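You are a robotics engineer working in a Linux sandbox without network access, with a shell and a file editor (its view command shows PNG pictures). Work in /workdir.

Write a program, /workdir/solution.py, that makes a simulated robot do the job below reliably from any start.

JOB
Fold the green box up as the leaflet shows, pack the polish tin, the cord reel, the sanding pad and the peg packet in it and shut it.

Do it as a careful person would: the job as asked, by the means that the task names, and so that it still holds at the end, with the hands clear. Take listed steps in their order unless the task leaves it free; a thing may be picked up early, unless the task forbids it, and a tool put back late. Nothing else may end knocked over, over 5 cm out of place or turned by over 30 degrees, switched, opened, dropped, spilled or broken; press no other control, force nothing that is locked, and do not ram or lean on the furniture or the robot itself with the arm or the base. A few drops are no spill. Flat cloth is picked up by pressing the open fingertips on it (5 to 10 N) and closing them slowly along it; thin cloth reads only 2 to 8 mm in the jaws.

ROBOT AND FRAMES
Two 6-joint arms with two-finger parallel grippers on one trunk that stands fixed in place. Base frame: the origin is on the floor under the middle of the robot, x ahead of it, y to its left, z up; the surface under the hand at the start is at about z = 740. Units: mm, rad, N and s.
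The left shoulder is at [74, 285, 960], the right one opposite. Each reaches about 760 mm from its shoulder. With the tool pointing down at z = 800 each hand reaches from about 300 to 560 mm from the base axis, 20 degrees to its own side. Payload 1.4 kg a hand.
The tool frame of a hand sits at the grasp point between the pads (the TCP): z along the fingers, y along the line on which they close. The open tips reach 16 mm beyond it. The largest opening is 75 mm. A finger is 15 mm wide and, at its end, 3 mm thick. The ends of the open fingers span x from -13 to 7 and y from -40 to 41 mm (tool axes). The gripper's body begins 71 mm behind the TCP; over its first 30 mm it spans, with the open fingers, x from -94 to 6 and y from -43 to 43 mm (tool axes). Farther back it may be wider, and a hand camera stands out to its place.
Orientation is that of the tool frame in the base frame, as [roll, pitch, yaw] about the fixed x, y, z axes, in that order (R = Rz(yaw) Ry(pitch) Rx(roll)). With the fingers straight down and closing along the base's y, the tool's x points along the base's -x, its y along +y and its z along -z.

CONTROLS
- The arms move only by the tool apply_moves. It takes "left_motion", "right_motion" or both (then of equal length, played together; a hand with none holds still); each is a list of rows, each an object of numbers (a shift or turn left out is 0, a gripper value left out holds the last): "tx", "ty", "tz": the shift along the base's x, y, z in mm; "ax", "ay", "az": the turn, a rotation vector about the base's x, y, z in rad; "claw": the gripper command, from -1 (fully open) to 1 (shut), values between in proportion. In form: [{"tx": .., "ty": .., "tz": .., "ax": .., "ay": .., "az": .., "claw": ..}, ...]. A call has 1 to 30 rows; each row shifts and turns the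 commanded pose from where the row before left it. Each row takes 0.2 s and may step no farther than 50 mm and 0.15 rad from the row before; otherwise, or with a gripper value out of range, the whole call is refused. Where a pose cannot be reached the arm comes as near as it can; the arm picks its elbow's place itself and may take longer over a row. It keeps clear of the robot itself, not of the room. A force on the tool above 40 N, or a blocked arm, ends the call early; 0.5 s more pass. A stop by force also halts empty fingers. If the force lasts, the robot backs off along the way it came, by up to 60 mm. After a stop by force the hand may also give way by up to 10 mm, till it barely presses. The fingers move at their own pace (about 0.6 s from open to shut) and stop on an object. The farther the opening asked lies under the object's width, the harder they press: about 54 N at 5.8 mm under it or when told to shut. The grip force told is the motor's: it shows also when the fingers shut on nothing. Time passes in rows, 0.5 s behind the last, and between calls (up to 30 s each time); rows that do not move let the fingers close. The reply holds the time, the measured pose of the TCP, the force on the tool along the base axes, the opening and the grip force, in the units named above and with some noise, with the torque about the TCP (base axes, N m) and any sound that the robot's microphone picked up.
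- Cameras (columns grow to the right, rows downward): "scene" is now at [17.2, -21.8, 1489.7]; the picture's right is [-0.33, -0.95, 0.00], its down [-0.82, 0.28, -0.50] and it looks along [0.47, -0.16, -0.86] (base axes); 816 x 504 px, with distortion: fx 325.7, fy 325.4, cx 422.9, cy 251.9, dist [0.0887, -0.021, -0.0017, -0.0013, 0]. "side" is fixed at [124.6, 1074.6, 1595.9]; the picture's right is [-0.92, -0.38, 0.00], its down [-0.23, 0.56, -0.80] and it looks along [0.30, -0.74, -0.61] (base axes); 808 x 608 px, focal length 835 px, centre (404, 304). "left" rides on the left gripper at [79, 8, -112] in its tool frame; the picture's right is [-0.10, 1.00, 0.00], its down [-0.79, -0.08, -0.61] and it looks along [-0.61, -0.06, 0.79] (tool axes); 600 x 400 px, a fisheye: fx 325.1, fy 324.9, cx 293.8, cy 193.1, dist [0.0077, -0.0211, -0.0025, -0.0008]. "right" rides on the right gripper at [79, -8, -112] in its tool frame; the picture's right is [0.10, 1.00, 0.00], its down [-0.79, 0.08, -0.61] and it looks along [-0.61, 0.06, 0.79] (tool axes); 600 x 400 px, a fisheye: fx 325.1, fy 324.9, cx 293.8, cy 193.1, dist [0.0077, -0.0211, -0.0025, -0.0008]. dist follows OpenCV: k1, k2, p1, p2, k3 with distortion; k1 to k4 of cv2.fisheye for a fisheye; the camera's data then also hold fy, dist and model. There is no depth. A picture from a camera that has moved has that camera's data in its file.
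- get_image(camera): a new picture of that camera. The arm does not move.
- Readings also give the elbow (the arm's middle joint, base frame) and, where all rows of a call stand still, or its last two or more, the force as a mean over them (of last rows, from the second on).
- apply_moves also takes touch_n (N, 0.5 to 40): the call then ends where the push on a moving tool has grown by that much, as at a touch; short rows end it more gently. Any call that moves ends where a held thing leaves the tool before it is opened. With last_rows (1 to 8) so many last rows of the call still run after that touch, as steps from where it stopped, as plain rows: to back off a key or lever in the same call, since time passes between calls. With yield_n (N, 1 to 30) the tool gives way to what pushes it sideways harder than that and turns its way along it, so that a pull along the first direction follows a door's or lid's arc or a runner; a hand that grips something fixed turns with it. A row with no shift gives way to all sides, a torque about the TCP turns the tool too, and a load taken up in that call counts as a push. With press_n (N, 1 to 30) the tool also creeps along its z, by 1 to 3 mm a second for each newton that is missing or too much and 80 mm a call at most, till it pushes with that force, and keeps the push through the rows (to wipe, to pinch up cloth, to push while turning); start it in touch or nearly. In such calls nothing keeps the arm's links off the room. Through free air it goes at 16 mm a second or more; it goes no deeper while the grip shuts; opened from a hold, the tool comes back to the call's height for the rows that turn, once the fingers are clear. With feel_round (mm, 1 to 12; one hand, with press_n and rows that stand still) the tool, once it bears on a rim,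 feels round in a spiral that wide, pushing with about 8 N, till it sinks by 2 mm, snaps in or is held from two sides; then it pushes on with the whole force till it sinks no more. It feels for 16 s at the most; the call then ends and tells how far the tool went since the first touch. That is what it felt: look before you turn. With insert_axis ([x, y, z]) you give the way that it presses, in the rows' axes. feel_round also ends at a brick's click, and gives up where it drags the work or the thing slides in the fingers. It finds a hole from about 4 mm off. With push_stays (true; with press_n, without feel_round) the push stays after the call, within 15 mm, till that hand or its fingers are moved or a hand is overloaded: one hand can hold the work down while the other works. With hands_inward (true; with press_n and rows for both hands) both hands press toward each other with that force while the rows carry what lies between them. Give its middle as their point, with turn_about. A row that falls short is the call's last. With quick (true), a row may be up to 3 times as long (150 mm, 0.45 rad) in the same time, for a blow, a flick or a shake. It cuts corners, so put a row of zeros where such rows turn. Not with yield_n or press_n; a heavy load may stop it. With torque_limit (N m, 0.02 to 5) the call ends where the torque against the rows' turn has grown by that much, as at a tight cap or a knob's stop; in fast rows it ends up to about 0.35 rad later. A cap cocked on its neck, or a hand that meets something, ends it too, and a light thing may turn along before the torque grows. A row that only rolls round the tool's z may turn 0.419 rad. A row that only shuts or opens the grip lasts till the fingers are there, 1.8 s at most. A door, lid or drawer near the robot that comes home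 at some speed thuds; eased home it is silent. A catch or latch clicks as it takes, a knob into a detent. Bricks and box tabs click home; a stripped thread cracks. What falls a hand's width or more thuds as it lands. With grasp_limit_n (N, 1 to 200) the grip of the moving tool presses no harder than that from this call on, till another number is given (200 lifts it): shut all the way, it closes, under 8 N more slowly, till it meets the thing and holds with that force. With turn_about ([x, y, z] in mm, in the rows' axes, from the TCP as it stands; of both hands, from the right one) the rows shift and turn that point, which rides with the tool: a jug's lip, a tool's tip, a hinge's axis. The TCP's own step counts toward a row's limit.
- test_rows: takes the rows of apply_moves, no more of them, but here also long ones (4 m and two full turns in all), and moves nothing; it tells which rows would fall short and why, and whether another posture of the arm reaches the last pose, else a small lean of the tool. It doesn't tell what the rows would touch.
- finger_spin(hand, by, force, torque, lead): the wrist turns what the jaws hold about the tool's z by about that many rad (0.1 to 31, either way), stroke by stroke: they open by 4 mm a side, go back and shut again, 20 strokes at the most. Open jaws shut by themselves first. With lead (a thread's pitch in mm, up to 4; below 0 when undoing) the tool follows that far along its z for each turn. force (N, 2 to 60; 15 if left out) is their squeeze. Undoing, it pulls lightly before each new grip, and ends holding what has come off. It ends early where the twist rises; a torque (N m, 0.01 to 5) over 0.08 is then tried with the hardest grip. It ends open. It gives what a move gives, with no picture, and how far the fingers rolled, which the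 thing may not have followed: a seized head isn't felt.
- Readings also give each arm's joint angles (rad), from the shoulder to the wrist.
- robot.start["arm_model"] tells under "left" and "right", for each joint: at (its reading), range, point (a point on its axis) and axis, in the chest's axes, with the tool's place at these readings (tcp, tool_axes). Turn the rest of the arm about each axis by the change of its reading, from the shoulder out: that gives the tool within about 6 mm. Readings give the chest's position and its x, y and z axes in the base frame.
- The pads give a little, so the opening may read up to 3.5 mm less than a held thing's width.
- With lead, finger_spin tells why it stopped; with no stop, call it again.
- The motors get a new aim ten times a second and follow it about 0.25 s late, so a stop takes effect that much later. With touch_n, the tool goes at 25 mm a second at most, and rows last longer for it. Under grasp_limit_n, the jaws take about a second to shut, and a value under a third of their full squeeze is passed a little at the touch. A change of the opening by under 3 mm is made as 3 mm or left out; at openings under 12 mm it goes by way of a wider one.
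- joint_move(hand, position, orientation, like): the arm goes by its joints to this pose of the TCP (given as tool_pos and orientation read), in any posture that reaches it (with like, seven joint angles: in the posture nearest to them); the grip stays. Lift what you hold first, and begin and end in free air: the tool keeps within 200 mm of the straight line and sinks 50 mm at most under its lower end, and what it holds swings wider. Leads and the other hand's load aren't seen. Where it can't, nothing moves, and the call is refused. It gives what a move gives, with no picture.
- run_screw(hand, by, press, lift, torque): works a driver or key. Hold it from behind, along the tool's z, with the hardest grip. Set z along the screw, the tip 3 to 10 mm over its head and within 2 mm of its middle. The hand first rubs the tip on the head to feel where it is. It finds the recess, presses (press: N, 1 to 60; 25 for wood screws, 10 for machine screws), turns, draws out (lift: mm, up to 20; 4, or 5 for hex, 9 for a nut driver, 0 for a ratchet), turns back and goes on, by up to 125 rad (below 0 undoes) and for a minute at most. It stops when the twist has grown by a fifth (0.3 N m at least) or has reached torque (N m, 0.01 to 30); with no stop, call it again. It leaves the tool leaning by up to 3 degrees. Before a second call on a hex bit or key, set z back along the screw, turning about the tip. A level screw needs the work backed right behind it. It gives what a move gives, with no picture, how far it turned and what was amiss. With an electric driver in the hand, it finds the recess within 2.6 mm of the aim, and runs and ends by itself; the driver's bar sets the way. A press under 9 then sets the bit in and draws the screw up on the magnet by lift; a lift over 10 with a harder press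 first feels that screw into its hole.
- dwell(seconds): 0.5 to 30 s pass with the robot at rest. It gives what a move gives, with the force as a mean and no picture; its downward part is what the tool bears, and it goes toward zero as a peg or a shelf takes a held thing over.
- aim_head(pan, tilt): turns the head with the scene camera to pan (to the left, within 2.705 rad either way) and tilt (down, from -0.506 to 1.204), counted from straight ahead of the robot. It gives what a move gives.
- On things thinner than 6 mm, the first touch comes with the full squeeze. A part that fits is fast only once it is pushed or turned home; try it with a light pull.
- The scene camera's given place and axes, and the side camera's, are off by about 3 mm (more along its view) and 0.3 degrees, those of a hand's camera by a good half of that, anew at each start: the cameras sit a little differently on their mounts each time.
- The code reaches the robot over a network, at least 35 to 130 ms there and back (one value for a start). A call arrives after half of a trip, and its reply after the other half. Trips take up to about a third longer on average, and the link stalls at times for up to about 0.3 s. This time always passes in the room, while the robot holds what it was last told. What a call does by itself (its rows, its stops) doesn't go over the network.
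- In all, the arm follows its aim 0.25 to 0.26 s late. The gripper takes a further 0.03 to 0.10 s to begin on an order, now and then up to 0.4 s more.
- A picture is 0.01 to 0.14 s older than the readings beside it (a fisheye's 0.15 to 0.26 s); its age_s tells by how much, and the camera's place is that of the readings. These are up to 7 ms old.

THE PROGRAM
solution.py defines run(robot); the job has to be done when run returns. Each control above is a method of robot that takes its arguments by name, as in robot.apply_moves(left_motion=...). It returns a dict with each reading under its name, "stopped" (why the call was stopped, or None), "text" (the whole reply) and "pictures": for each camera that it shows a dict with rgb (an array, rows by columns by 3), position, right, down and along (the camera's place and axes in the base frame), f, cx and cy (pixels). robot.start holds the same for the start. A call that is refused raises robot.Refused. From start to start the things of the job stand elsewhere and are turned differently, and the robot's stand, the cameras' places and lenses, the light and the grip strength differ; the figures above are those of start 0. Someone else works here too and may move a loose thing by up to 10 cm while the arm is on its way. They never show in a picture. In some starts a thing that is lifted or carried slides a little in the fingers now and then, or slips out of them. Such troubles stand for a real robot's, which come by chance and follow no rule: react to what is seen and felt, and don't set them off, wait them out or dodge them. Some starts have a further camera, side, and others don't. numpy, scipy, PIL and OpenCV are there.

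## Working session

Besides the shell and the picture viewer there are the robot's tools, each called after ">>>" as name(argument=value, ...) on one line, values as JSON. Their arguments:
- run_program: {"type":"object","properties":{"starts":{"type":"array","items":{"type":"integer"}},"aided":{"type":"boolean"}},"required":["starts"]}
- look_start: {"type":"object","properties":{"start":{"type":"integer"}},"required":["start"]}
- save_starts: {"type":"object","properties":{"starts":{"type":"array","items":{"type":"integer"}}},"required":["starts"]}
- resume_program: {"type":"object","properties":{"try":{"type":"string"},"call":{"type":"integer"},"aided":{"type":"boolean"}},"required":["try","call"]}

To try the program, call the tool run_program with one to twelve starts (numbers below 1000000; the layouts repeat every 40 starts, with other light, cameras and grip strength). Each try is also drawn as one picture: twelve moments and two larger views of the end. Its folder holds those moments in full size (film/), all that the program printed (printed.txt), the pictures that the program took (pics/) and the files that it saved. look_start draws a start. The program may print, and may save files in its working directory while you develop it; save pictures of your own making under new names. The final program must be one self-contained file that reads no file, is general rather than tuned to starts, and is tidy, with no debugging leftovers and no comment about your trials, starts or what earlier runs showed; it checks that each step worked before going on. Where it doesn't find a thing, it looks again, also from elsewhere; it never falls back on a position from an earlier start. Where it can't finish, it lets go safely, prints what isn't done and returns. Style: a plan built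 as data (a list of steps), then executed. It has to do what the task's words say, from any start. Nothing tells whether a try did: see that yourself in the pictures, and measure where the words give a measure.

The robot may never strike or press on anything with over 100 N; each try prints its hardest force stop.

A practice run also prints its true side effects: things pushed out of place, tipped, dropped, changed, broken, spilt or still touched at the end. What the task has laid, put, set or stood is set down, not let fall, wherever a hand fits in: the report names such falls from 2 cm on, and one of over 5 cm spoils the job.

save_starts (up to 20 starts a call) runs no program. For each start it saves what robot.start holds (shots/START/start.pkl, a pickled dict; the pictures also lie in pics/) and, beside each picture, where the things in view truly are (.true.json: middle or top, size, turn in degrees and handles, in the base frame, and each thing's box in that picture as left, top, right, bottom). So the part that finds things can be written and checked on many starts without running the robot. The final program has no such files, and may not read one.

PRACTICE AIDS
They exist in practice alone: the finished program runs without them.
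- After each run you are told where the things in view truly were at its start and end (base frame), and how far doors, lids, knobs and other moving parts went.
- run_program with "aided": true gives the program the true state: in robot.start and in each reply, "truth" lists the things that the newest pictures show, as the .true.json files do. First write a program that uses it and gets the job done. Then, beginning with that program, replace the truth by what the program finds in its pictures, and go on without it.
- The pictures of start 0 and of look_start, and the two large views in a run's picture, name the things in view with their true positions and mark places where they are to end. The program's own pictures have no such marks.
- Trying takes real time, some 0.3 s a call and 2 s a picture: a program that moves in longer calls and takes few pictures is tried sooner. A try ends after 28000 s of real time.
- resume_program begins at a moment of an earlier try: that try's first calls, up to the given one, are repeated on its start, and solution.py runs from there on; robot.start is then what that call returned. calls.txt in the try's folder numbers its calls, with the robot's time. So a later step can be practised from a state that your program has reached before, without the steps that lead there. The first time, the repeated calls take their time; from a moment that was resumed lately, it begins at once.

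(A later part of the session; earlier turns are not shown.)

```bash
cd /workdir && wc -l src/*.py && cat src/p5.py
```

```text
  137 src/dev.py
  286 src/p1.py
  329 src/p2.py
  276 src/p3.py
  347 src/p4.py
  491 src/p5.py
   72 src/p9.py
 1938 total


# ---------------------------------------------------------------- ways of folding

class Crease:
    """Keys in the plane square to a crease: x runs from the crease over the panel that stays, and z up."""

    def __init__(self, box, u, v, yaw, spin, pitch=0):
        self.frame, self.spin, self.pitch = box.frame @ flat(u, v, yaw), wrap(spin - yaw), pitch
        self.plane = self.frame[:3, :3] @ np.diag([1., 0, 1]) @ self.frame[:3, :3].T

    def key(self, point, tilt, opening, finger=1, push=(0, 0), pitch=0, **more):
        """A key for the fingertip that is the farther along x (finger 1) or the other (-1); tilt points the hand along x."""
        R = lean(0, tilt, self.spin) @ ry(-self.pitch - pitch)
        more.setdefault('tip', (-3, finger * np.sign(R[0, 1]) * opening / 2, 16))
        return Key(self.frame, (point[0], 0, point[1]), R, opening, (push[0], 0, push[1]), **more)

    def peg(self, outer, inner, **more):
        """A key that puts the two fingertips at two points."""
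        dx, dz = np.subtract(inner, outer)
        return self.key(outer, np.degrees(np.arctan2(dz, dx)), np.hypot(dx, dz), -1, **more)

    def suit(self, rig, hand, inset):
        """Lean the hand along the crease as little as lets it raise a flap there; gives the keys that ask most of the arm."""
        for self.pitch in (0, 8, 16, 22, 28):
            keys = [self.key((x, z), -roll, opening, push=(0, -press), pitch=pitch) for x, z, roll, opening, press, pitch in
                    ((inset, 100, 0, 75, 0, 0), (inset, 3, 28, 75, 20, 0), (inset, 3, 0, 60, 20, -12), (0, 4, 35, 3, 8, 0))]
            if all(room(rig.aim(hand, key)) > 16 for key in keys):
                break
        return keys

    def centre_on(self, rig, hand):
        """Shift the plane's origin to the card that the hand has pinched."""
        x, y, _ = at(inv(self.frame) @ rig.tool(hand), TIP)
        self.frame = self.frame @ flat(x, y)


def stand_by(rig, *hands):
    """Take hands to the ends of the box, from where their cameras see it."""
    for hand in hands:
        rig.lift(hand)
        spin = 0.85 * INWARD[hand]
        key = Key(BENCH, (rig.box['x'] - 40, rig.box['y'] + (390 if hand == LEFT else -310), 130), lean(spin, 10, spin), 75)
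        if norm(key.p - rig.last[hand].p) > 15:
            rig.go(hand, key, key.but(rows=2), step=40)


def inspect(rig, *scans):
    stand_by(rig, *HANDS)
    rig.track(*HANDS, scans=scans)


def hold_down(rig, hand, v):
    """Pin the box to the bench with the fingertips."""
    key = Key(rig.box.frame, (0, v, 3), facing(hand, 35), 20, tip=HEEL)
    rig.hover(hand, key, 85)
    rig.go(hand, key.over(10), key.but(rows=2), key.but(push=vec(0, 0, -15), rows=3))


def hold_side(rig, hand, su, angle, v):
    """Pinch a standing side, hold it at an angle and press it on the bench; gives the keys that let it go."""
    grip, frame = Grip(hand, su, v), rig.box.frame
    grip.take(rig)
    rig.go(hand, grip.key(frame, push=15, rows=3), grip.key(frame, 3, angle, 15, rows=4))
    return [grip.key(frame, push=15, rows=2), grip.key(frame, rows=3), grip.key(frame, 40, rows=4), grip.key(frame, 40).back(120)]


def pinch_up(rig, hand, crease, length, inset):
    """Raise a flat flap: one fingertip pins the card inside the crease, the other works the flap up from its edge."""
    def key(roll, opening, press=18, x=inset, **more):
        return crease.key((x, 3), -roll, opening, push=(0, -press), **more)

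    def squeeze(roll, span, **more):
        return key(roll, span, **more).but(opening=span - 7)

    def prise():
        rig.go(hand, squeeze(dip, length + inset - 2, rows=3), grasp_limit_n=16)
        span = rig.opening(hand)
        rig.go(hand, *[squeeze(roll, span - 0.15 * roll) for roll in (3, 9, 15, 21, 28)], key(28, span - 5, rows=1).but(opening=None))
        rig.go(hand, key(28, wide, 12, rows=3), key(dip, wide, 12), key(dip, wide))

    def crept():
        return rig.miss(hand, rig.last[hand]) @ crease.frame[:3, 0] > inset + 1

    def rock_shut():
        rig.go(hand, key(dip, wide - 14, rows=3, grip=True), grasp_limit_n=18)
        spans = [rig.opening(hand)]
        while spans[-1] > 5 and (len(spans) < 4 or spans[-1] < spans[-4] - 1.2) and not (spans[-1] > 35 and crept()):
            span, pitch = spans[-1], 12 * (-1) ** len(spans)
            rig.go(hand, key(dip, max(3, span - 8), x=inset * min(1, span / 50), pitch=pitch, rows=4, grip=True))
            spans.append(rig.opening(hand))

    wide, dip = min(75, length + inset + 8), (-2.5, -5)[rig.retry % 2]
    crease.suit(rig, hand, inset)
    rig.hover(hand, key(dip, wide), 75)
    rig.go(hand, key(dip, wide).over(8), key(dip, wide, 0, rows=2), key(dip, wide, rows=3))
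    prise()
    for _ in range(5):
        prise()
        rock_shut()
        if rig.opening(hand) < 15:
            break
        if crept():
            rig.go(hand, key(dip, wide, rows=3), key(dip, wide, 0, rows=3), key(dip, wide).over(6))
        rig.go(hand, key(dip, wide, rows=4))
    if not 1.2 < rig.opening(hand) < 15:
        raise Trouble('the flap has not come up')
    crease.centre_on(rig, hand)


def break_crease(rig, hand, crease, roll):
    """Bend a pinched flap beyond upright, so that it keeps standing."""
    rig.go(hand, crease.key((0, 3), 0, 14, push=(0, -8), rows=4), crease.key((0, 3), 0, 2.8, push=(0, -8), rows=4, grip=True), grasp_limit_n=200)
    rig.go(hand, crease.key((0, 4), -roll, 2.8, push=(0, -8), rows=6, grip=True))
    rig.wait(3)
    rig.go(hand, crease.key((0, 4), 0, 2.8, push=(0, -5), rows=4, grip=True))


def raise_flap(rig, name, place, length, inset):
    """Make a flap stand up on its own; place gives its crease, as for Crease."""
    def is_up():
        crease = Crease(rig.box, *place)
        rig.go(LEFT, crease.suit(rig, LEFT, inset)[0].but(rows=3), step=40)
        rig.track(LEFT, scans=[(name, 0, 100)])
        return rig.box[name] > 35

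    rig.park(RIGHT)
    if not is_up():
        crease = Crease(rig.box, *place)
        pinch_up(rig, LEFT, crease, length, inset)
        break_crease(rig, LEFT, crease, 30)
        rig.go(LEFT, crease.key((0, 3), 0, 40, push=(0, -3), rows=4), crease.key((0, 75), 0, 40))
        rig.expect({name: 65})
        if not is_up():
            raise Trouble(f'the {name} is not up')


def sweep(rig, hand, crease, tilt, radius, rest, top, presses=(), brace=0):
    """Push a standing flap far over with the shut fingers, since it springs back by over a third."""
    def key(angle, force=0, off=4.5, **more):
        normal = vec(sin(angle), cos(angle))
        point = vec(-radius * cos(angle), HALF + radius * sin(angle)) - off * normal
        return crease.key((point[0], max(point[1], 7)), brace * ramp(angle, 70, 130), 0, push=force * normal, pitch=tilt, **more)

    def spring(angle):
        return max(0, 220 * np.radians(angle - max(60, 0.58 * angle)) / radius)

    def reached():
        x, _, z = at(inv(crease.frame) @ rig.tool(hand), TIP)
        return np.degrees(np.arctan2(z - HALF, -x) + 4.5 / np.hypot(x, z))

    rest = min(rest, 66)
    start = crease.key((-(radius + 10) * cos(rest) - 18, (radius + 10) * sin(rest) - 9), 0, 0, pitch=tilt)
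    rig.hover(hand, start, 95)
    rig.go(hand, start)
    angle, bias = 90, rig.servo(hand, [key(90, 3)], mask=crease.plane, gain=1, step=8)
    for _ in range(7):
        *angles, angle = np.linspace(angle, min(reached() + 24, top), 5)[1:]
        bias = rig.servo(hand, [key(a, spring(a)) for a in (*angles, angle)], bias, passes=1, mask=crease.plane, gain=1, step=8)
        if reached() > top - 9:
            break
    for angle, force in presses:
        pressing = key(angle, force, rows=4).but(bias * (1, 1, 0))
        with suppress(Stopped):
            rig.go(hand, pressing, pressing, step=8, retries=0)
    rig.wait(3)
    rig.go(hand, *[key(a, 0.4 * spring(a)) for a in np.linspace(angle - 8, 58, 6)], key(58).over(95), step=12)


def swing_ear(rig, hand, name, su, sv, top):
    """Push an ear of a held side in, far enough that it springs back to square."""
    def key(angle, off=7, force=0):
        T = rig.box.but({SIDE[su]: 86, name: angle}).panels()[name]
        point = at(inv(rig.box.frame) @ T, (su * 103.5, sv * 123.3, -off))
        return Key(rig.box.frame, point, facing(hand, 35), 0).but(push=T[:3, 2] * (force, force, 0))

    reached, bias = max(-80, min(rig.box[name] - 36, 60)), 0
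    rig.hover(hand, key(reached), 100)
    rig.go(hand, key(reached))
    for angle in (a for a in (40, 100, top - 20, top) if a > reached):
        keys = [key(a, force=1.5) for a in np.linspace(reached, angle, 6)[1:]]
        bias, reached = rig.servo(hand, keys, bias, passes=1 + (angle == top), step=10), angle
    rig.wait(4)
    rig.go(hand, key(120), key(95, 9), key(75, 12), key(75, 12).over(100), step=15)


# ---------------------------------------------------------------- the leaflet's steps

def side_crease(su, v, spin):
    return su * 86.5, v, 90 + 90 * su, spin


def side_to_raise(rig):
    """The flat side that the left hand can best raise where the blank lies now, and its crease."""
    choices = []
    for su, v, spin in product([su for su in SIDE if su not in standing(rig)], (40, 0, -40), (-90, 90)):
        crease, (x, y, _) = Crease(rig.box, *side_crease(su, v, spin)), at(rig.box.frame, (su * 148, v, 0))
        keys = crease.suit(rig, LEFT, 20)
        ease = min(room(rig.aim(LEFT, key)) for key in keys)
        if ease > 3 and x > rig.bench.edge(y) and all(rig.fits(LEFT, key, 0) for key in keys):
            choices.append((min(ease, 16) - 0.3 * crease.pitch - 4 * su - 0.02 * v * np.sign(spin), su, side_crease(su, v, spin), keys))
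    return next(((su, place) for _, su, place, keys in sorted(choices, key=lambda choice: -choice[0]) if rig.allowed(LEFT, *keys)), None)


def raise_sides(rig, count):
    """Raise so many of the sides: the first where the blank lies, so that the box can be towed by it."""
    for y in WORK_Y + vec(0, 70, 130, 180, 180):
        if len(standing(rig)) >= count:
            return
        if standing(rig):
            place_box(rig, 0 if NEAR in standing(rig) else 157, y)
        rig.park(RIGHT)
        su, place = side_to_raise(rig) or (None, None)
        if place:
            raise_flap(rig, SIDE[su], place, 48, 20)
        elif not standing(rig):
            nudge_blank(rig)
    raise Trouble('a side is out of reach')


def set_side(rig, su):
    name, ears = SIDE[su], (FRONT_EAR[su], BACK_EAR[su])
    for harder in (0, 3):
        place_box(rig)
        hold_down(rig, LEFT, 58)
        rig.track(RIGHT)
        sweep(rig, RIGHT, Crease(rig.box, *side_crease(su, -28, INWARD[RIGHT])), 30, 36, rig.box[name], 132,
              ((142, 10), (150, 16), (155, 22 + harder)), 18 * (su == FAR))
        rig.expect({name: 94, **dict.fromkeys(ears, -42)})
        inspect(rig, (name, 60, 105), *[(ear, -60, 10) for ear in ears])
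        if rig.box[name] > 86:
            return
    raise Trouble(f'the {name} does not stay upright')


def fold_ear(rig, su, sv):
    name, top, least = (BACK_EAR[su], 165, 88) if sv > 0 else (FRONT_EAR[su], 154, 76)
    hand, holder = (LEFT, RIGHT) if sv > 0 else (RIGHT, LEFT)
    for further in (0, 6):
        place_box(rig)
        release = hold_side(rig, holder, su, 85, -55 if sv > 0 else 35)
        rig.track(hand)
        swing_ear(rig, hand, name, su, sv, top + further)
        stand_by(rig, hand)
        rig.go(holder, *release)
        rig.expect({SIDE[su]: 90, name: least + 8})
        inspect(rig, (name, -60, 115))
        if rig.box[name] > least:
            return
    raise Trouble(f'the {name} does not stay in')


def raise_front(rig):
    """Crease the inner wall, and draw the front wall up by it."""
    def key(angle, roll, force=0):
        x, z = 48.1 * vec(-cos(angle), sin(angle)) + 6.8 * vec(-cos(angle + 10), sin(angle + 10))
        return front.key((x + HALF, z + 3.4), -roll, 2.8, push=(force * sin(angle), force * cos(angle)), rows=3, grip=True)

    if rig.box['front wall'] < 18:
        inner = Crease(rig.box, 0, -141.4, 90, 0)
        pinch_up(rig, RIGHT, inner, 47, 21)
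        break_crease(rig, RIGHT, inner, 35)
        rig.expect({'inner wall': 84, 'wall top': 6})
        rig.track(LEFT)
        release = hold_side(rig, LEFT, NEAR, 90, 35)
        rig.track()
        front = Crease(rig.box, 0, -86.5, 90, 0)
        rig.go(RIGHT, key(20, 0, 3), key(40, 5, 3), key(60, 12, 3), key(75, 18, 3))
        rig.wait(2)
        rig.go(RIGHT, key(60, 12), key(40, 8), front.key((-26, 39), -8, 30, rows=3), front.key((-16, 105), -8, 30))
        stand_by(rig, RIGHT)
        rig.go(LEFT, *release)
        rig.expect({'front wall': 36, 'inner wall': 56})
        inspect(rig, ('front wall', 0, 70), ('inner wall', 0, 90))
    if rig.box['front wall'] < 18 or rig.box['inner wall'] < 30:
        raise Trouble('the front wall is not up')


def roll_front(rig):
    """Stand the front wall against the ears and roll the inner wall over them, with the fingers as a peg."""
    release = hold_side(rig, LEFT, NEAR, 90, 35)
    rig.track(RIGHT)
    front = Crease(rig.box, 5, -86.5, 90, 0)
    across = np.eye(3) - np.outer(front.frame[:3, 0], front.frame[:3, 0])
    rig.hover(RIGHT, front.key((-95, 20), 55, 46, -1), 100)
    rig.go(RIGHT, front.key((-85, 20), 55, 46, -1), front.key((-45, 24), 55, 46, -1))
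    bias = rig.servo(RIGHT, [front.key((-1, 30), 55, 46, -1, (5, 0))], mask=across, step=8)
    for height, inner, push, pitch in ((30, (30, 56), (5, -3), 5), (28, (32, 42), (4, -4), 12),
                                       (24, (28, 30), (3, -4), 20), (22, (19, 22), (2, -4), 28)):
        bias = rig.servo(RIGHT, [front.peg((-1, height), inner, push=push, pitch=pitch)], bias, mask=across, limit=10, step=8)
    rig.go(RIGHT, front.key((-1, 20), 0, 9, -1, (0, -8), 28, rows=5, grip=True), grasp_limit_n=20)
    rig.go(LEFT, *release)
    rig.expect({'front wall': 91, 'wall top': 57, 'inner wall': 122, FRONT_EAR[NEAR]: 90, FRONT_EAR[FAR]: 90})
    if not 6 < rig.opening(RIGHT) < 24:
        raise Trouble('the inner wall has not rolled over')
    return front


def lock_front(rig):
    """With the fingertips on the floor as a stop for the inner wall, press on the wall's top till the tabs click."""
    def stop(v, z, push=(0, 0, 0), **more):
        return Key(rig.box.frame, (-25, v, z), lean(-90, 42), 9, push, **more)

    def press(x, tilt):
        def key(z, force=0, rows=4):
            return front.key((x, z), tilt, 0, push=(0.1 * force, -force), rows=rows)

        bias = rig.servo(RIGHT, [key(62)], passes=1, mask=LEVEL, gain=1)
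        rig.go(RIGHT, key(60, rows=2).but(bias), key(54, 6).but(bias))
        if rig.miss(RIGHT, key(54))[2] < 8:
            rig.go(RIGHT, *[key(z, force).but(bias) for z, force in ((53, 12), (52, 20), (51, 27), (51, 27))])
        rig.go(RIGHT, key(54, rows=5).but(bias), key(62))

    front, heard = roll_front(rig), len(rig.sounds)
    rig.track()
    rig.go(LEFT, stop(110, 120), stop(40, 90), stop(-52, 25), step=30)
    rig.sync(LEFT)
    rig.go(LEFT, stop(-63, 16), stop(-72, 16, (0, -3, 0), rows=4), stop(-72, 8, (0, -3, -4), rows=3), stop(-72, 8, (0, -3, -15), rows=3))
    front.centre_on(rig, RIGHT)
    rig.go(RIGHT, *[front.key((0, z), 0, 28, pitch=28, tip=TIP, rows=rows) for z, rows in ((20, 4), (70, 1))], grasp_limit_n=200)
    front.spin -= 55
    rig.hover(RIGHT, front.key((2, 72), 4, 0), 72)
    for x, opening in ((2, 14), (3, 18), (1, 22), (2, 26)):
        if len(rig.sounds) < heard + 2:
            rig.go(LEFT, rig.last[LEFT].but(opening=opening))
            press(x, 4)
    rig.go(RIGHT, front.key((-15, 90), 6, 0))
    rig.go(LEFT, stop(-66, 12, rows=4), stop(-40, 40), stop(0, 100))
    if len(rig.sounds) < heard + 2:
        rig.expect({'front wall': 52, 'wall top': 35, 'inner wall': 71})
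        raise Trouble('the tabs have not clicked')
    stand_by(rig, LEFT)
    rig.hover(RIGHT, front.key((3, 70), -8, 0), 70)
    press(3, -8)
    rig.expect({'front wall': 90, 'wall top': 90, 'inner wall': 90})
    inspect(rig, ('front wall', 30, 95))
    if rig.box['front wall'] < 80:
        raise Trouble('the front wall does not stay upright')


def wing_crease(su, v):
    return su * 82, v, 90 + 90 * su, INWARD[LEFT]


def raise_lid_flap(rig, name, place, overhang=0):
    if rig.box[name] < 35:
        place_box(rig, overhang)
    raise_flap(rig, name, place, 40, 24)


def set_wing(rig, su):
    name = WING[su]
    for top in (168, 174):
        place_box(rig)
        hold_down(rig, RIGHT, 152)
        rig.track(LEFT)
        sweep(rig, LEFT, Crease(rig.box, *wing_crease(su, 250)), 25, 30, rig.box[name], top)
        rig.expect({name: 95})
        inspect(rig, (name, 60, 115))
        if rig.box[name] > 87:
            return
    raise Trouble(f'the {name} does not stay upright')


# ---------------------------------------------------------------- packing and shutting

PLACES = {'cord reel': (41, -32), 'sanding pad': (33, 40), 'peg packet': (-28, -34), 'polish tin': (-38, 38)}


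def misplaced(rig, name):
    """Whether a thing lies so far off its place that it would hinder its neighbours or the lid's wings."""
    x, y, yaw = rig.things[name]
    u, v = at(inv(rig.box.frame), (x, y, TABLE))[:2] - PLACES[name]
    return abs(u) > 7 or abs(v) > 11 or not is_round(name) and abs(wrap(yaw - rig.box['yaw'], 180)) > 14


def pack(rig, name):
    """Set a thing down in its place in the box; take it anew if it has come to lie there in any other way."""
    carried = 0
    for _ in range(6):
        rig.park(*HANDS)
        rig.track()
        find_things(rig)
        if name not in rig.things:
            raise Trouble(f'the {name} is not found')
        if carried and not misplaced(rig, name):
            return
        grasp = close_in(rig, name, [rig.box.frame @ pose(np.eye(3), (*PLACES[name], 2 * HALF))], (20, 26, 15))
        if carried and not misplaced(rig, name) or in_box(rig, rig.things[name]) and (carried > 1 or not grasp):
            return
        if grasp:
            carry(rig, name, grasp, 72)
            carried += 1
        else:
            set_aside(rig, name, [rig.box.frame])
    raise Trouble(f'the {name} cannot be taken')


def on_lid(wall, lid, length, off=0):
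    """A point of the lid in the back crease's plane, for the slopes of the back wall and the lid."""
    return vec(-48 * cos(wall) - length * cos(lid) - off * sin(lid), HALF + 48 * sin(wall) + length * sin(lid) - off * cos(lid))


def raise_lid(rig):
    """Draw the lid and the back wall up by the tuck, so that a hand can get behind them."""
    def key(angle, tilt, opening=3, depth=8, dx=0, **more):
        point = on_lid(angle, angle, 163) + depth * vec(sin(tilt), cos(tilt)) + (dx, 0)
        return back.key(point, -tilt, opening, tip=(3, 0, 16), **more)

    back = Crease(rig.box, 15, 86.5, -90, 0, 38)
    rig.hover(LEFT, key(0, 0, 44, dx=-8), 90)
    rig.go(LEFT, key(0, 0, 44, dx=-6), key(0, 0, 14, dx=-2, rows=3), key(0, 0, rows=5, grip=True), grasp_limit_n=200)
    if not 1 < rig.opening(LEFT) < 5:
        raise Trouble('the tuck is not in the fingers')
    rig.go(LEFT, *[key(angle, max(0, 0.88 * angle - 30), grip=True) for angle in (10, 20, 30, 40, 50, 60, 70, 78)], step=15)
    rig.wait(2)
    rig.go(LEFT, key(65, 30, grip=True), key(55, 22, grip=True), key(45, 15, grip=True), key(45, 15, 40, rows=4), key(45, 15, 40, 60), step=15)
    rig.expect({'back wall': 24})


def lid_peg(back, slope):
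    """One fingertip keeps the back wall upright while the other bears on the lid."""
    return back.peg((-4, 32), on_lid(90, slope, 55, 1.5), push=(2.5 * sin(slope), 2.5 * cos(slope)), rows=3)


def push_lid_over(rig):
    """From behind, push the back wall upright and the lid over the box, and hold them so."""
    def key(wall, lid, length, tilt, opening, force, **more):
        return back.key(on_lid(wall, lid, length, 3), tilt, opening, push=(force * sin(lid), force * cos(lid)), **more)

    back = Crease(rig.box, 0, 86.5, -90, 0)
    rig.go(LEFT, *[back.key(point, tilt, 0, pitch=25) for point, tilt in (((-230, 250), 20), ((-270, 120), 58), ((-250, 55), 58))], step=30)
    rig.sync(LEFT)
    rig.go(LEFT, back.key((-170, 55), 58, 0))
    slopes = ((38, 40), (45, 50), (61, 65), (68, 75), (78, 85), (85, 95))
    rig.go(LEFT, *[key(wall, lid, 145, 58, 0, 0.5) for wall, lid in slopes], step=15)
    rig.go(LEFT, key(88, 95, 90, 55, 0, 1), key(90, 95, 55, 55, 0, 1.5), key(90, 95, 55, 55, 60, 1.5, rows=5), step=15)
    rig.go(LEFT, *[key(90, lid, 55, 55, 60, 2.5, rows=3) for lid in (110, 125)], *[lid_peg(back, slope) for slope in (140, 148, 155)], step=8)
    rig.expect({'back wall': 91, 'lid': 65})
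    return back


def tuck_in(rig, held):
    """Bring the lid to where its tuck hangs just over the front wall, then press the tuck back and down behind that."""
    def key(x, z, push=(0, 0), opening=30, rows=3):
        return back.key((x, z), -58, opening, push=push, rows=rows)

    slope, back = 155, held
    rig.go(RIGHT, back.key((190, 25), -50, 0), key(225, 70, rows=1))
    for _ in range(7):
        rig.go(RIGHT, key(215, 135, rows=1))
        rig.track(RIGHT, scans=[('lid', 40, 95), ('tuck', 20, 100)])
        back, excess = Crease(rig.box, 0, 86.5, -90, 0), rig.box['back wall'] + rig.box['lid'] - 155
        if abs(excess) > 4:
            slope -= np.clip(excess, -8, 8)
            rig.go(LEFT, lid_peg(held, slope))
            continue
        edge = on_lid(90, 155 + excess, 163)
        rig.go(RIGHT, key(*edge + (39, 5)))
        rig.sync(RIGHT)
        rig.go(RIGHT, key(*edge + (22, -16)), key(*edge + (16, -24), (-2, -1)), key(157, edge[1] - 34, (-5, -1)), key(159, 70, (-5, -1)), step=8)
        if rig.miss(RIGHT, rig.last[RIGHT])[2] > -9:
            rig.go(RIGHT, key(160.5, 56, (-5, -1)), key(160, 56, (-3, -3), 23, 4), key(161, 56, (-2, -4), 16, 4), step=8)
            return rig.go(RIGHT, key(175, 64, opening=16), key(190, 100, opening=16))
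        rig.go(RIGHT, key(175, 100))
    raise Trouble('the tuck will not go in')


def shut_lid(rig):
    def flush(z, force=0):
        return back.key((169.5, z), -3, 22, push=(0, -force), rows=4)

    back = Crease(rig.box, 0, 86.5, -90, 0)
    rig.hover(RIGHT, back.key((200, 25), -50, 0), 80)
    rig.go(RIGHT, back.key((190, 25), -50, 0), back.key((176, 25), -50, 0, rows=3))
    if rig.box['back wall'] < 12:
        raise_lid(rig)
    tuck_in(rig, push_lid_over(rig))
    back = Crease(rig.box, 0, 86.5, -90, 0)
    rig.go(RIGHT, flush(100))
    rig.servo(RIGHT, [flush(78)], mask=LEVEL)
    bias = rig.last[RIGHT].p - flush(78).p
    rig.go(RIGHT, *[flush(z, force).but(bias) for z, force in ((62, 2), (53, 6), (51, 12))], step=8)
    rig.wait(2)
    rig.go(RIGHT, flush(53).but(bias), flush(120))
    hold = rig.last[LEFT].but(push=np.zeros(3), rows=1)
    rig.go(LEFT, *[hold.but(back.frame[:3, :3] @ step) for step in ((-20, 0, 20), (-50, 0, 70))])
    rig.expect({'back wall': 88, 'lid': 92, 'tuck': 88})
    inspect(rig, ('back wall', 30, 92), ('lid', 30, 100))
    if rig.box['back wall'] + rig.box['lid'] < 174:
        raise Trouble('the lid is not shut')
```

```bash
cd /workdir && cat src/p1.py && cat src/p9.py
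```

```text
"""Fold the green box up from its flat blank, pack four things into it and shut it.

Lengths are in mm and angles in degrees, save for joint angles (rad).  The box frame has its
origin under the middle of the box's floor, with u toward the far side and v toward the lid.
"""
import copy
import re
from contextlib import suppress
from itertools import product, takewhile

import cv2
import numpy as np
from scipy.ndimage import map_coordinates, minimum_filter
from scipy.spatial.transform import Rotation

inv = np.linalg.inv
norm = np.linalg.norm
LEFT, RIGHT = HANDS = ('left', 'right')
TABLE = 740.0


class Trouble(Exception):
    """A step did not go as it should."""


# ---------------------------------------------------------------- geometry

def vec(*values):
    return np.array(values, float)


def cos(deg):
    return np.cos(np.radians(deg))


def sin(deg):
    return np.sin(np.radians(deg))


def wrap(deg, period=360):
    return (deg + period / 2) % period - period / 2


def rot(vector):
    return cv2.Rodrigues(np.asarray(vector, float))[0]


def unrot(R):
    return Rotation.from_matrix(R).as_rotvec()


def rx(deg):
    return rot((np.radians(deg), 0, 0))


def ry(deg):
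    return rot((0, np.radians(deg), 0))


def rz(deg):
    return rot((0, 0, np.radians(deg)))


def pose(R, p):
    T = np.eye(4)
    T[:3, :3], T[:3, 3] = R, p
    return T


def flat(x, y, yaw=0):
    return pose(rz(yaw), (x, y, 0))


def at(T, points):
    return np.asarray(points, float) @ T[:3, :3].T + T[:3, 3]


def nudged(T, d):
    """T shifted by d[:3] and turned on the spot by d[3:], in units of 1/200 rad."""
    return pose(rot(d[3:] / 200) @ T[:3, :3], T[:3, 3] + d[:3])


def apart(T, T0):
    return np.r_[T[:3, 3] - T0[:3, 3], 200 * unrot(T[:3, :3] @ T0[:3, :3].T)]


def ramp(x, zero, one):
    return np.clip((x - zero) / (one - zero), 0, 1)


def lean(toward=0, tilt=0, spin=0):
    """Fingers down, spun about the vertical, then tilted to point toward a compass direction."""
    return rot(np.radians(tilt) * vec(sin(toward), -cos(toward), 0)) @ rz(spin) @ np.diag([-1., 1, -1])


BENCH = pose(np.eye(3), (0, 0, TABLE))
LEVEL = np.diag([1, 1, 0])

# ---------------------------------------------------------------- the arms

SHOULDER = {LEFT: vec(60, 300, 960), RIGHT: vec(60, -300, 960)}
LINKS = ((vec(0, 0, 0), 2), (vec(20, 0, 0), 1), (vec(0, 0, 264), 1),
         (vec(245, 0, 60), 1), (vec(74, 0, 0), 2), (vec(0, 0, 0), 0))
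FLANGE = pose([[0, 0, 1], [0, 1, 0], [-1, 0, 0]], (166.3, 0, -44))
LOW = vec(-2.5, -1.536, -1.25, -1.536, -1.536, -2.059)
HIGH = vec(2.5, 2.059, 1.484, 1.536, 1.536, 2.059)
STIFFNESS = vec(72, 72, 72, 16, 16, 8)
TIP = (-3, 0, 16)


def forward(hand, q):
    """The tool's pose, and a point on each joint's axis with that axis."""
    p, R, points, axes = SHOULDER[hand], np.eye(3), [], []
    for (offset, axis), angle in zip(LINKS, q):
        p = p + R @ offset
        points.append(p)
        axes.append(R[:, axis])
        R = R @ rot(np.eye(3)[axis] * angle)
    return pose(R, p) @ FLANGE, np.array(points), np.array(axes)


def backward(hand, T):
    """Joint angles for a tool pose; beyond the arm's reach the elbow lies outside its range."""
    F = T @ inv(FLANGE)
    w = F[:3, 3] - SHOULDER[hand]
    swing = np.arctan2(w[1], w[0])
    M = rot((0, 0, -swing)) @ F[:3, :3]
    pitch = np.arctan2(-M[2, 0], M[0, 0])
    pitch += 2 * np.pi * (pitch < -np.pi / 2)
    r, z = np.hypot(w[0], w[1]) - 20 - 74 * np.cos(pitch), w[2] + 74 * np.sin(pitch)
    upper, fore = 264., np.hypot(245, 60)
    bend = np.arccos(np.clip((r * r + z * z - upper ** 2 - fore ** 2) / (2 * upper * fore), -1, 1))
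    lift = np.arctan2(r, z) - np.arctan2(fore * np.sin(bend), upper + fore * np.cos(bend))
    elbow = bend - np.pi / 2 + np.arctan2(60, 245)
    return vec(swing, lift, elbow, pitch - lift - elbow,
               np.arcsin(np.clip(M[1, 0], -1, 1)), np.arctan2(-M[1, 2], M[1, 1]))


def room(q):
    """Degrees left to the nearest joint limit."""
    return np.degrees(np.minimum(q - LOW, HIGH - q)).min()


class Arm:
    """An arm with its errors: joint offsets, the pose of its foot and the seat of its camera."""
    SPREAD = np.repeat([4., 12, 7, 3, 2], 3)

    def __init__(self, hand, mount):
        self.hand, self.mount, self.error = hand, mount, np.zeros(15)

    @property
    def offsets(self):
        return self.error[:6] / 200

    @property
    def foot(self):
        R, middle = rot(self.error[9:12] / 200), vec(400, 0, 800)
        return pose(R, middle - R @ middle + self.error[6:9])

    def tool(self, q):
        return self.foot @ forward(self.hand, q + self.offsets)[0] @ pose(np.eye(3), self.error[12:])

    def joints(self, T):
        return backward(self.hand, inv(self.foot) @ T @ pose(np.eye(3), -self.error[12:])) - self.offsets

    def camera(self, q):
        return self.tool(q) @ self.mount

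    def balls(self, q, opening):
        """Rows of x, y, z, radius that cover the arm; the last three are its camera."""
        T, p = self.tool(q), at(self.foot, forward(self.hand, q + self.offsets)[1])
        links = [(*(a + t * (b - a)), 58) for a, b in ((p[1], p[2]), (p[2], p[3])) for t in np.linspace(0, 1, 7)]
        hand = [(-3 - reach * t, side * (opening / 2 + 2 + 13 * t), 12 - 77 * t, 10 + 14 * t)
                for side in (-1, 1) for reach in (8, 40, 72) for t in np.linspace(0, 1, 7)]
        hand += [(x, y, -90, 30) for x in (-15, -45, -75) for y in (-38, 0, 38)]
        hand += [(-44, 0, -130, 42), (-44, 0, -166, 48), (20, 0, -112, 18), (48, 0, -112, 18), (79, 0, -115, 28)]
        hand = np.array(hand)
        return np.r_[links, np.c_[at(T, hand[:, :3]), hand[:, 3]]]


# ---------------------------------------------------------------- the box

HALF = 1.4
NEAR, FAR = -1, 1
SIDE = {NEAR: 'near side', FAR: 'far side'}
WING = {NEAR: 'near wing', FAR: 'far wing'}
FRONT_EAR = {NEAR: 'near front ear', FAR: 'far front ear'}
BACK_EAR = {NEAR: 'near back ear', FAR: 'far back ear'}


class Panel:
    """A convex panel of the flat blank; its outline begins with the two ends of its hinge."""

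    def __init__(self, parent, outline):
        self.parent, self.corners = parent, np.c_[outline, np.full(len(outline), HALF)]
        edges = np.roll(self.corners, -1, 0) - self.corners
        normals = np.cross(edges, (0, 0, 1)) / norm(edges, axis=1)[:, None]
        self.normals = normals * np.sign(np.sum(normals * (self.corners - self.corners.mean(0)), 1))[:, None]
        self.bounds = np.sum(self.normals * self.corners, 1)
        self.axis = np.cross((0, 0, 1), self.normals[0])
        self.length = (self.bounds[0] - self.corners @ self.normals[0]).max()
        self.rim = [(a + e * s / norm(e), n, i > 0)
                    for i, (a, e, n) in enumerate(zip(self.corners, edges, self.normals)) if norm(e) > 10
                    for s in np.linspace(3, norm(e) - 3, int(norm(e) / 5))]


def strip(parent, v0, v1, w0, w1):
    return Panel(parent, [(-w0, v0), (w0, v0), (w1, v1), (-w1, v1)])


PANELS = {
    'floor': strip(None, -86.5, 86.5, 86.5, 86.5),
    'front wall': strip('floor', -86.5, -134.6, 86.5, 86.5),
    'wall top': strip('front wall', -134.6, -141.4, 83.5, 83.5),
    'inner wall': strip('wall top', -141.4, -188.3, 83.5, 80.5),
    'back wall': strip('floor', 86.5, 134.5, 86.5, 86.5),
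    'lid': strip('back wall', 134.5, 297.5, 82, 82),
    'tuck': strip('lid', 297.5, 336.5, 77, 65),
}
for su in (NEAR, FAR):
    for name, parent, outline in (
            (SIDE[su], 'floor', [(86.5, -83.3), (86.5, 83.3), (134.5, 83.3), (134.5, -83.3)]),
            (FRONT_EAR[su], SIDE[su], [(133, -83.3), (89.5, -83.3), (89.5, -143.3), (123, -143.3), (133, -124)]),
            (BACK_EAR[su], SIDE[su], [(133, 83.3), (89.5, 83.3), (89.5, 138.3), (122.5, 138.3), (133, 119)]),
            (WING[su], 'lid', [(82, 289.5), (82, 140), (96, 145), (107, 156.5), (115, 168), (122, 183), (122, 276)])):
        PANELS[name] = Panel(parent, np.multiply(outline, (su, 1)))
NAMES = list(PANELS)
RIM = [(i, *sample) for i, (name, panel) in enumerate(PANELS.items()) for sample in panel.rim
       if not (name == 'inner wall' and sample[0][1] < -188 and 27 < abs(sample[0][0]) < 67)]
RIM_PANEL, RIM_POINT, RIM_NORMAL, RIM_CUT = map(np.array, zip(*RIM))


class Box(dict):
    """Where the box stands (x, y, yaw) and how far each panel is folded."""

    def __missing__(self, name):
        return 0.0

    def but(self, changes):
        return Box({**self, **changes})

    @property
    def frame(self):
        return BENCH @ flat(self['x'], self['y'], self['yaw'])

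    def panels(self):
        """Each panel's pose: from the flat blank to the base frame."""
        poses = {'floor': self.frame}
        for name, panel in list(PANELS.items())[1:]:
            R, pivot = rot(np.radians(self[name]) * panel.axis), panel.corners[0]
            poses[name] = poses[panel.parent] @ pose(R, pivot - R @ pivot)
        return poses

    def outlines(self):
        return [at(T, PANELS[name].corners) for name, T in self.panels().items()]

    def place(self, index, points):
        T = np.array(list(self.panels().values()))[index]
        return np.einsum('nij,nj->ni', T[:, :3, :3], points) + T[:, :3, 3]

    def hit(self, eye, points):
        """For the rays from the eye through the points: how far behind the point each meets card."""
        rays = points - eye
        nearest = np.full(len(points), np.inf)
        for name, T in self.panels().items():
            panel, start, way = PANELS[name], at(inv(T), eye), rays @ T[:3, :3]
            t = (HALF + HALF * np.sign(start[2] - HALF) - start[2]) / (way[:, 2] + 1e-9)
            inside = ((start + t[:, None] * way) @ panel.normals.T <= panel.bounds + 0.3).all(1)
            nearest = np.where(inside & (t > 0), np.minimum(nearest, t), nearest)
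        return (nearest - 1) * norm(rays, axis=1)


# Length, width and height; the tin and the reel are round.
THINGS = {'peg packet': (70, 36, 21), 'sanding pad': (66, 42, 20), 'polish tin': (51, 51, 20), 'cord reel': (48, 48, 22)}


def is_round(name):
    return THINGS[name][0] == THINGS[name][1]


def footprint(name, x, y, yaw, grow=0):
    length, width = np.add(THINGS[name][:2], 2 * grow) / 2
    angles = np.arange(0, 360, 15)
    shape = (np.c_[cos(angles), sin(angles)] if is_round(name) else vec((1, 1), (-1, 1), (-1, -1), (1, -1)))
    return at(flat(x, y, yaw), np.c_[shape * (length, width), np.zeros(len(shape))])



# ---------------------------------------------------------------- the plan

PLAN = [
    ('find the blank', survey),
    ('calibrate roughly', calibrate, 6),
    ('clear the way', clear_way),
    ('raise one side', raise_sides, 1),
    ('tow the blank to its place', place_box),
    ('calibrate', calibrate, 10),
    ('raise the other side', raise_sides, 2),
    ('set the far side upright', set_side, FAR),
    ('set the near side upright', set_side, NEAR),
    ('fold the far back ear in', fold_ear, FAR, 1),
    ('fold the near back ear in', fold_ear, NEAR, 1),
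    ('fold the far front ear in', fold_ear, FAR, -1),
    ('fold the near front ear in', fold_ear, NEAR, -1),
    ('raise the front wall', raise_front),
    ('roll the inner wall over and lock it', lock_front),
    ('raise the near wing', raise_lid_flap, WING[NEAR], wing_crease(NEAR, 230), 146),
    ('raise the far wing', raise_lid_flap, WING[FAR], wing_crease(FAR, 230)),
    ('raise the tuck', raise_lid_flap, 'tuck', (0, 297.5, -90, 0)),
    ('set the far wing upright', set_wing, FAR),
    ('set the near wing upright', set_wing, NEAR),
    *[(f'pack the {name}', pack, name) for name in PLACES],
    ('shut the lid', shut_lid),
    ('take the hands away', lambda rig: rig.park(*HANDS)),
]
TRIES = 5


def let_go(rig):
    """Set down or open whatever the hands hold, gently, and take them away."""
    for hand in HANDS:
        key = rig.here(hand, rig.last[hand])
        with suppress(Trouble):
            if key.grip and rig.opening(hand) > 25:
                rig.go(hand, key.over(8), touch_n=6, retries=0)
                key = rig.here(hand, key)
        with suppress(Trouble):
            key = key.but(grip=False, opening=min(rig.opening(hand) + 14 * key.grip, 75))
            rig.go(hand, key, key.back(max(0, TABLE + 75 - key.p[2])))
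    for hand in HANDS * 2:
        with suppress(Trouble):
            rig.park(hand)


def attempt(rig, step, *arguments):
    """Carry out a step; after a trouble, free the hands, look and try again. Gives the trouble that stays, if any."""
    trouble = None
    for rig.retry in range(TRIES):
        try:
            if trouble:
                let_go(rig)
                if rig.bench:
                    rig.track()
            return step(rig, *arguments)
        except (Trouble, rig.robot.Refused) as error:
            trouble = error
    return trouble


def run(robot):
    rig = Rig(robot)
    for number, (title, *step) in enumerate(PLAN):
        trouble = attempt(rig, *step)
        if trouble:
            attempt(rig, let_go)
            print(f'Stopped: {trouble}. Not done:', '; '.join(title for title, *_ in PLAN[number:]))
            return
    print('The box is folded, packed and shut.')
```

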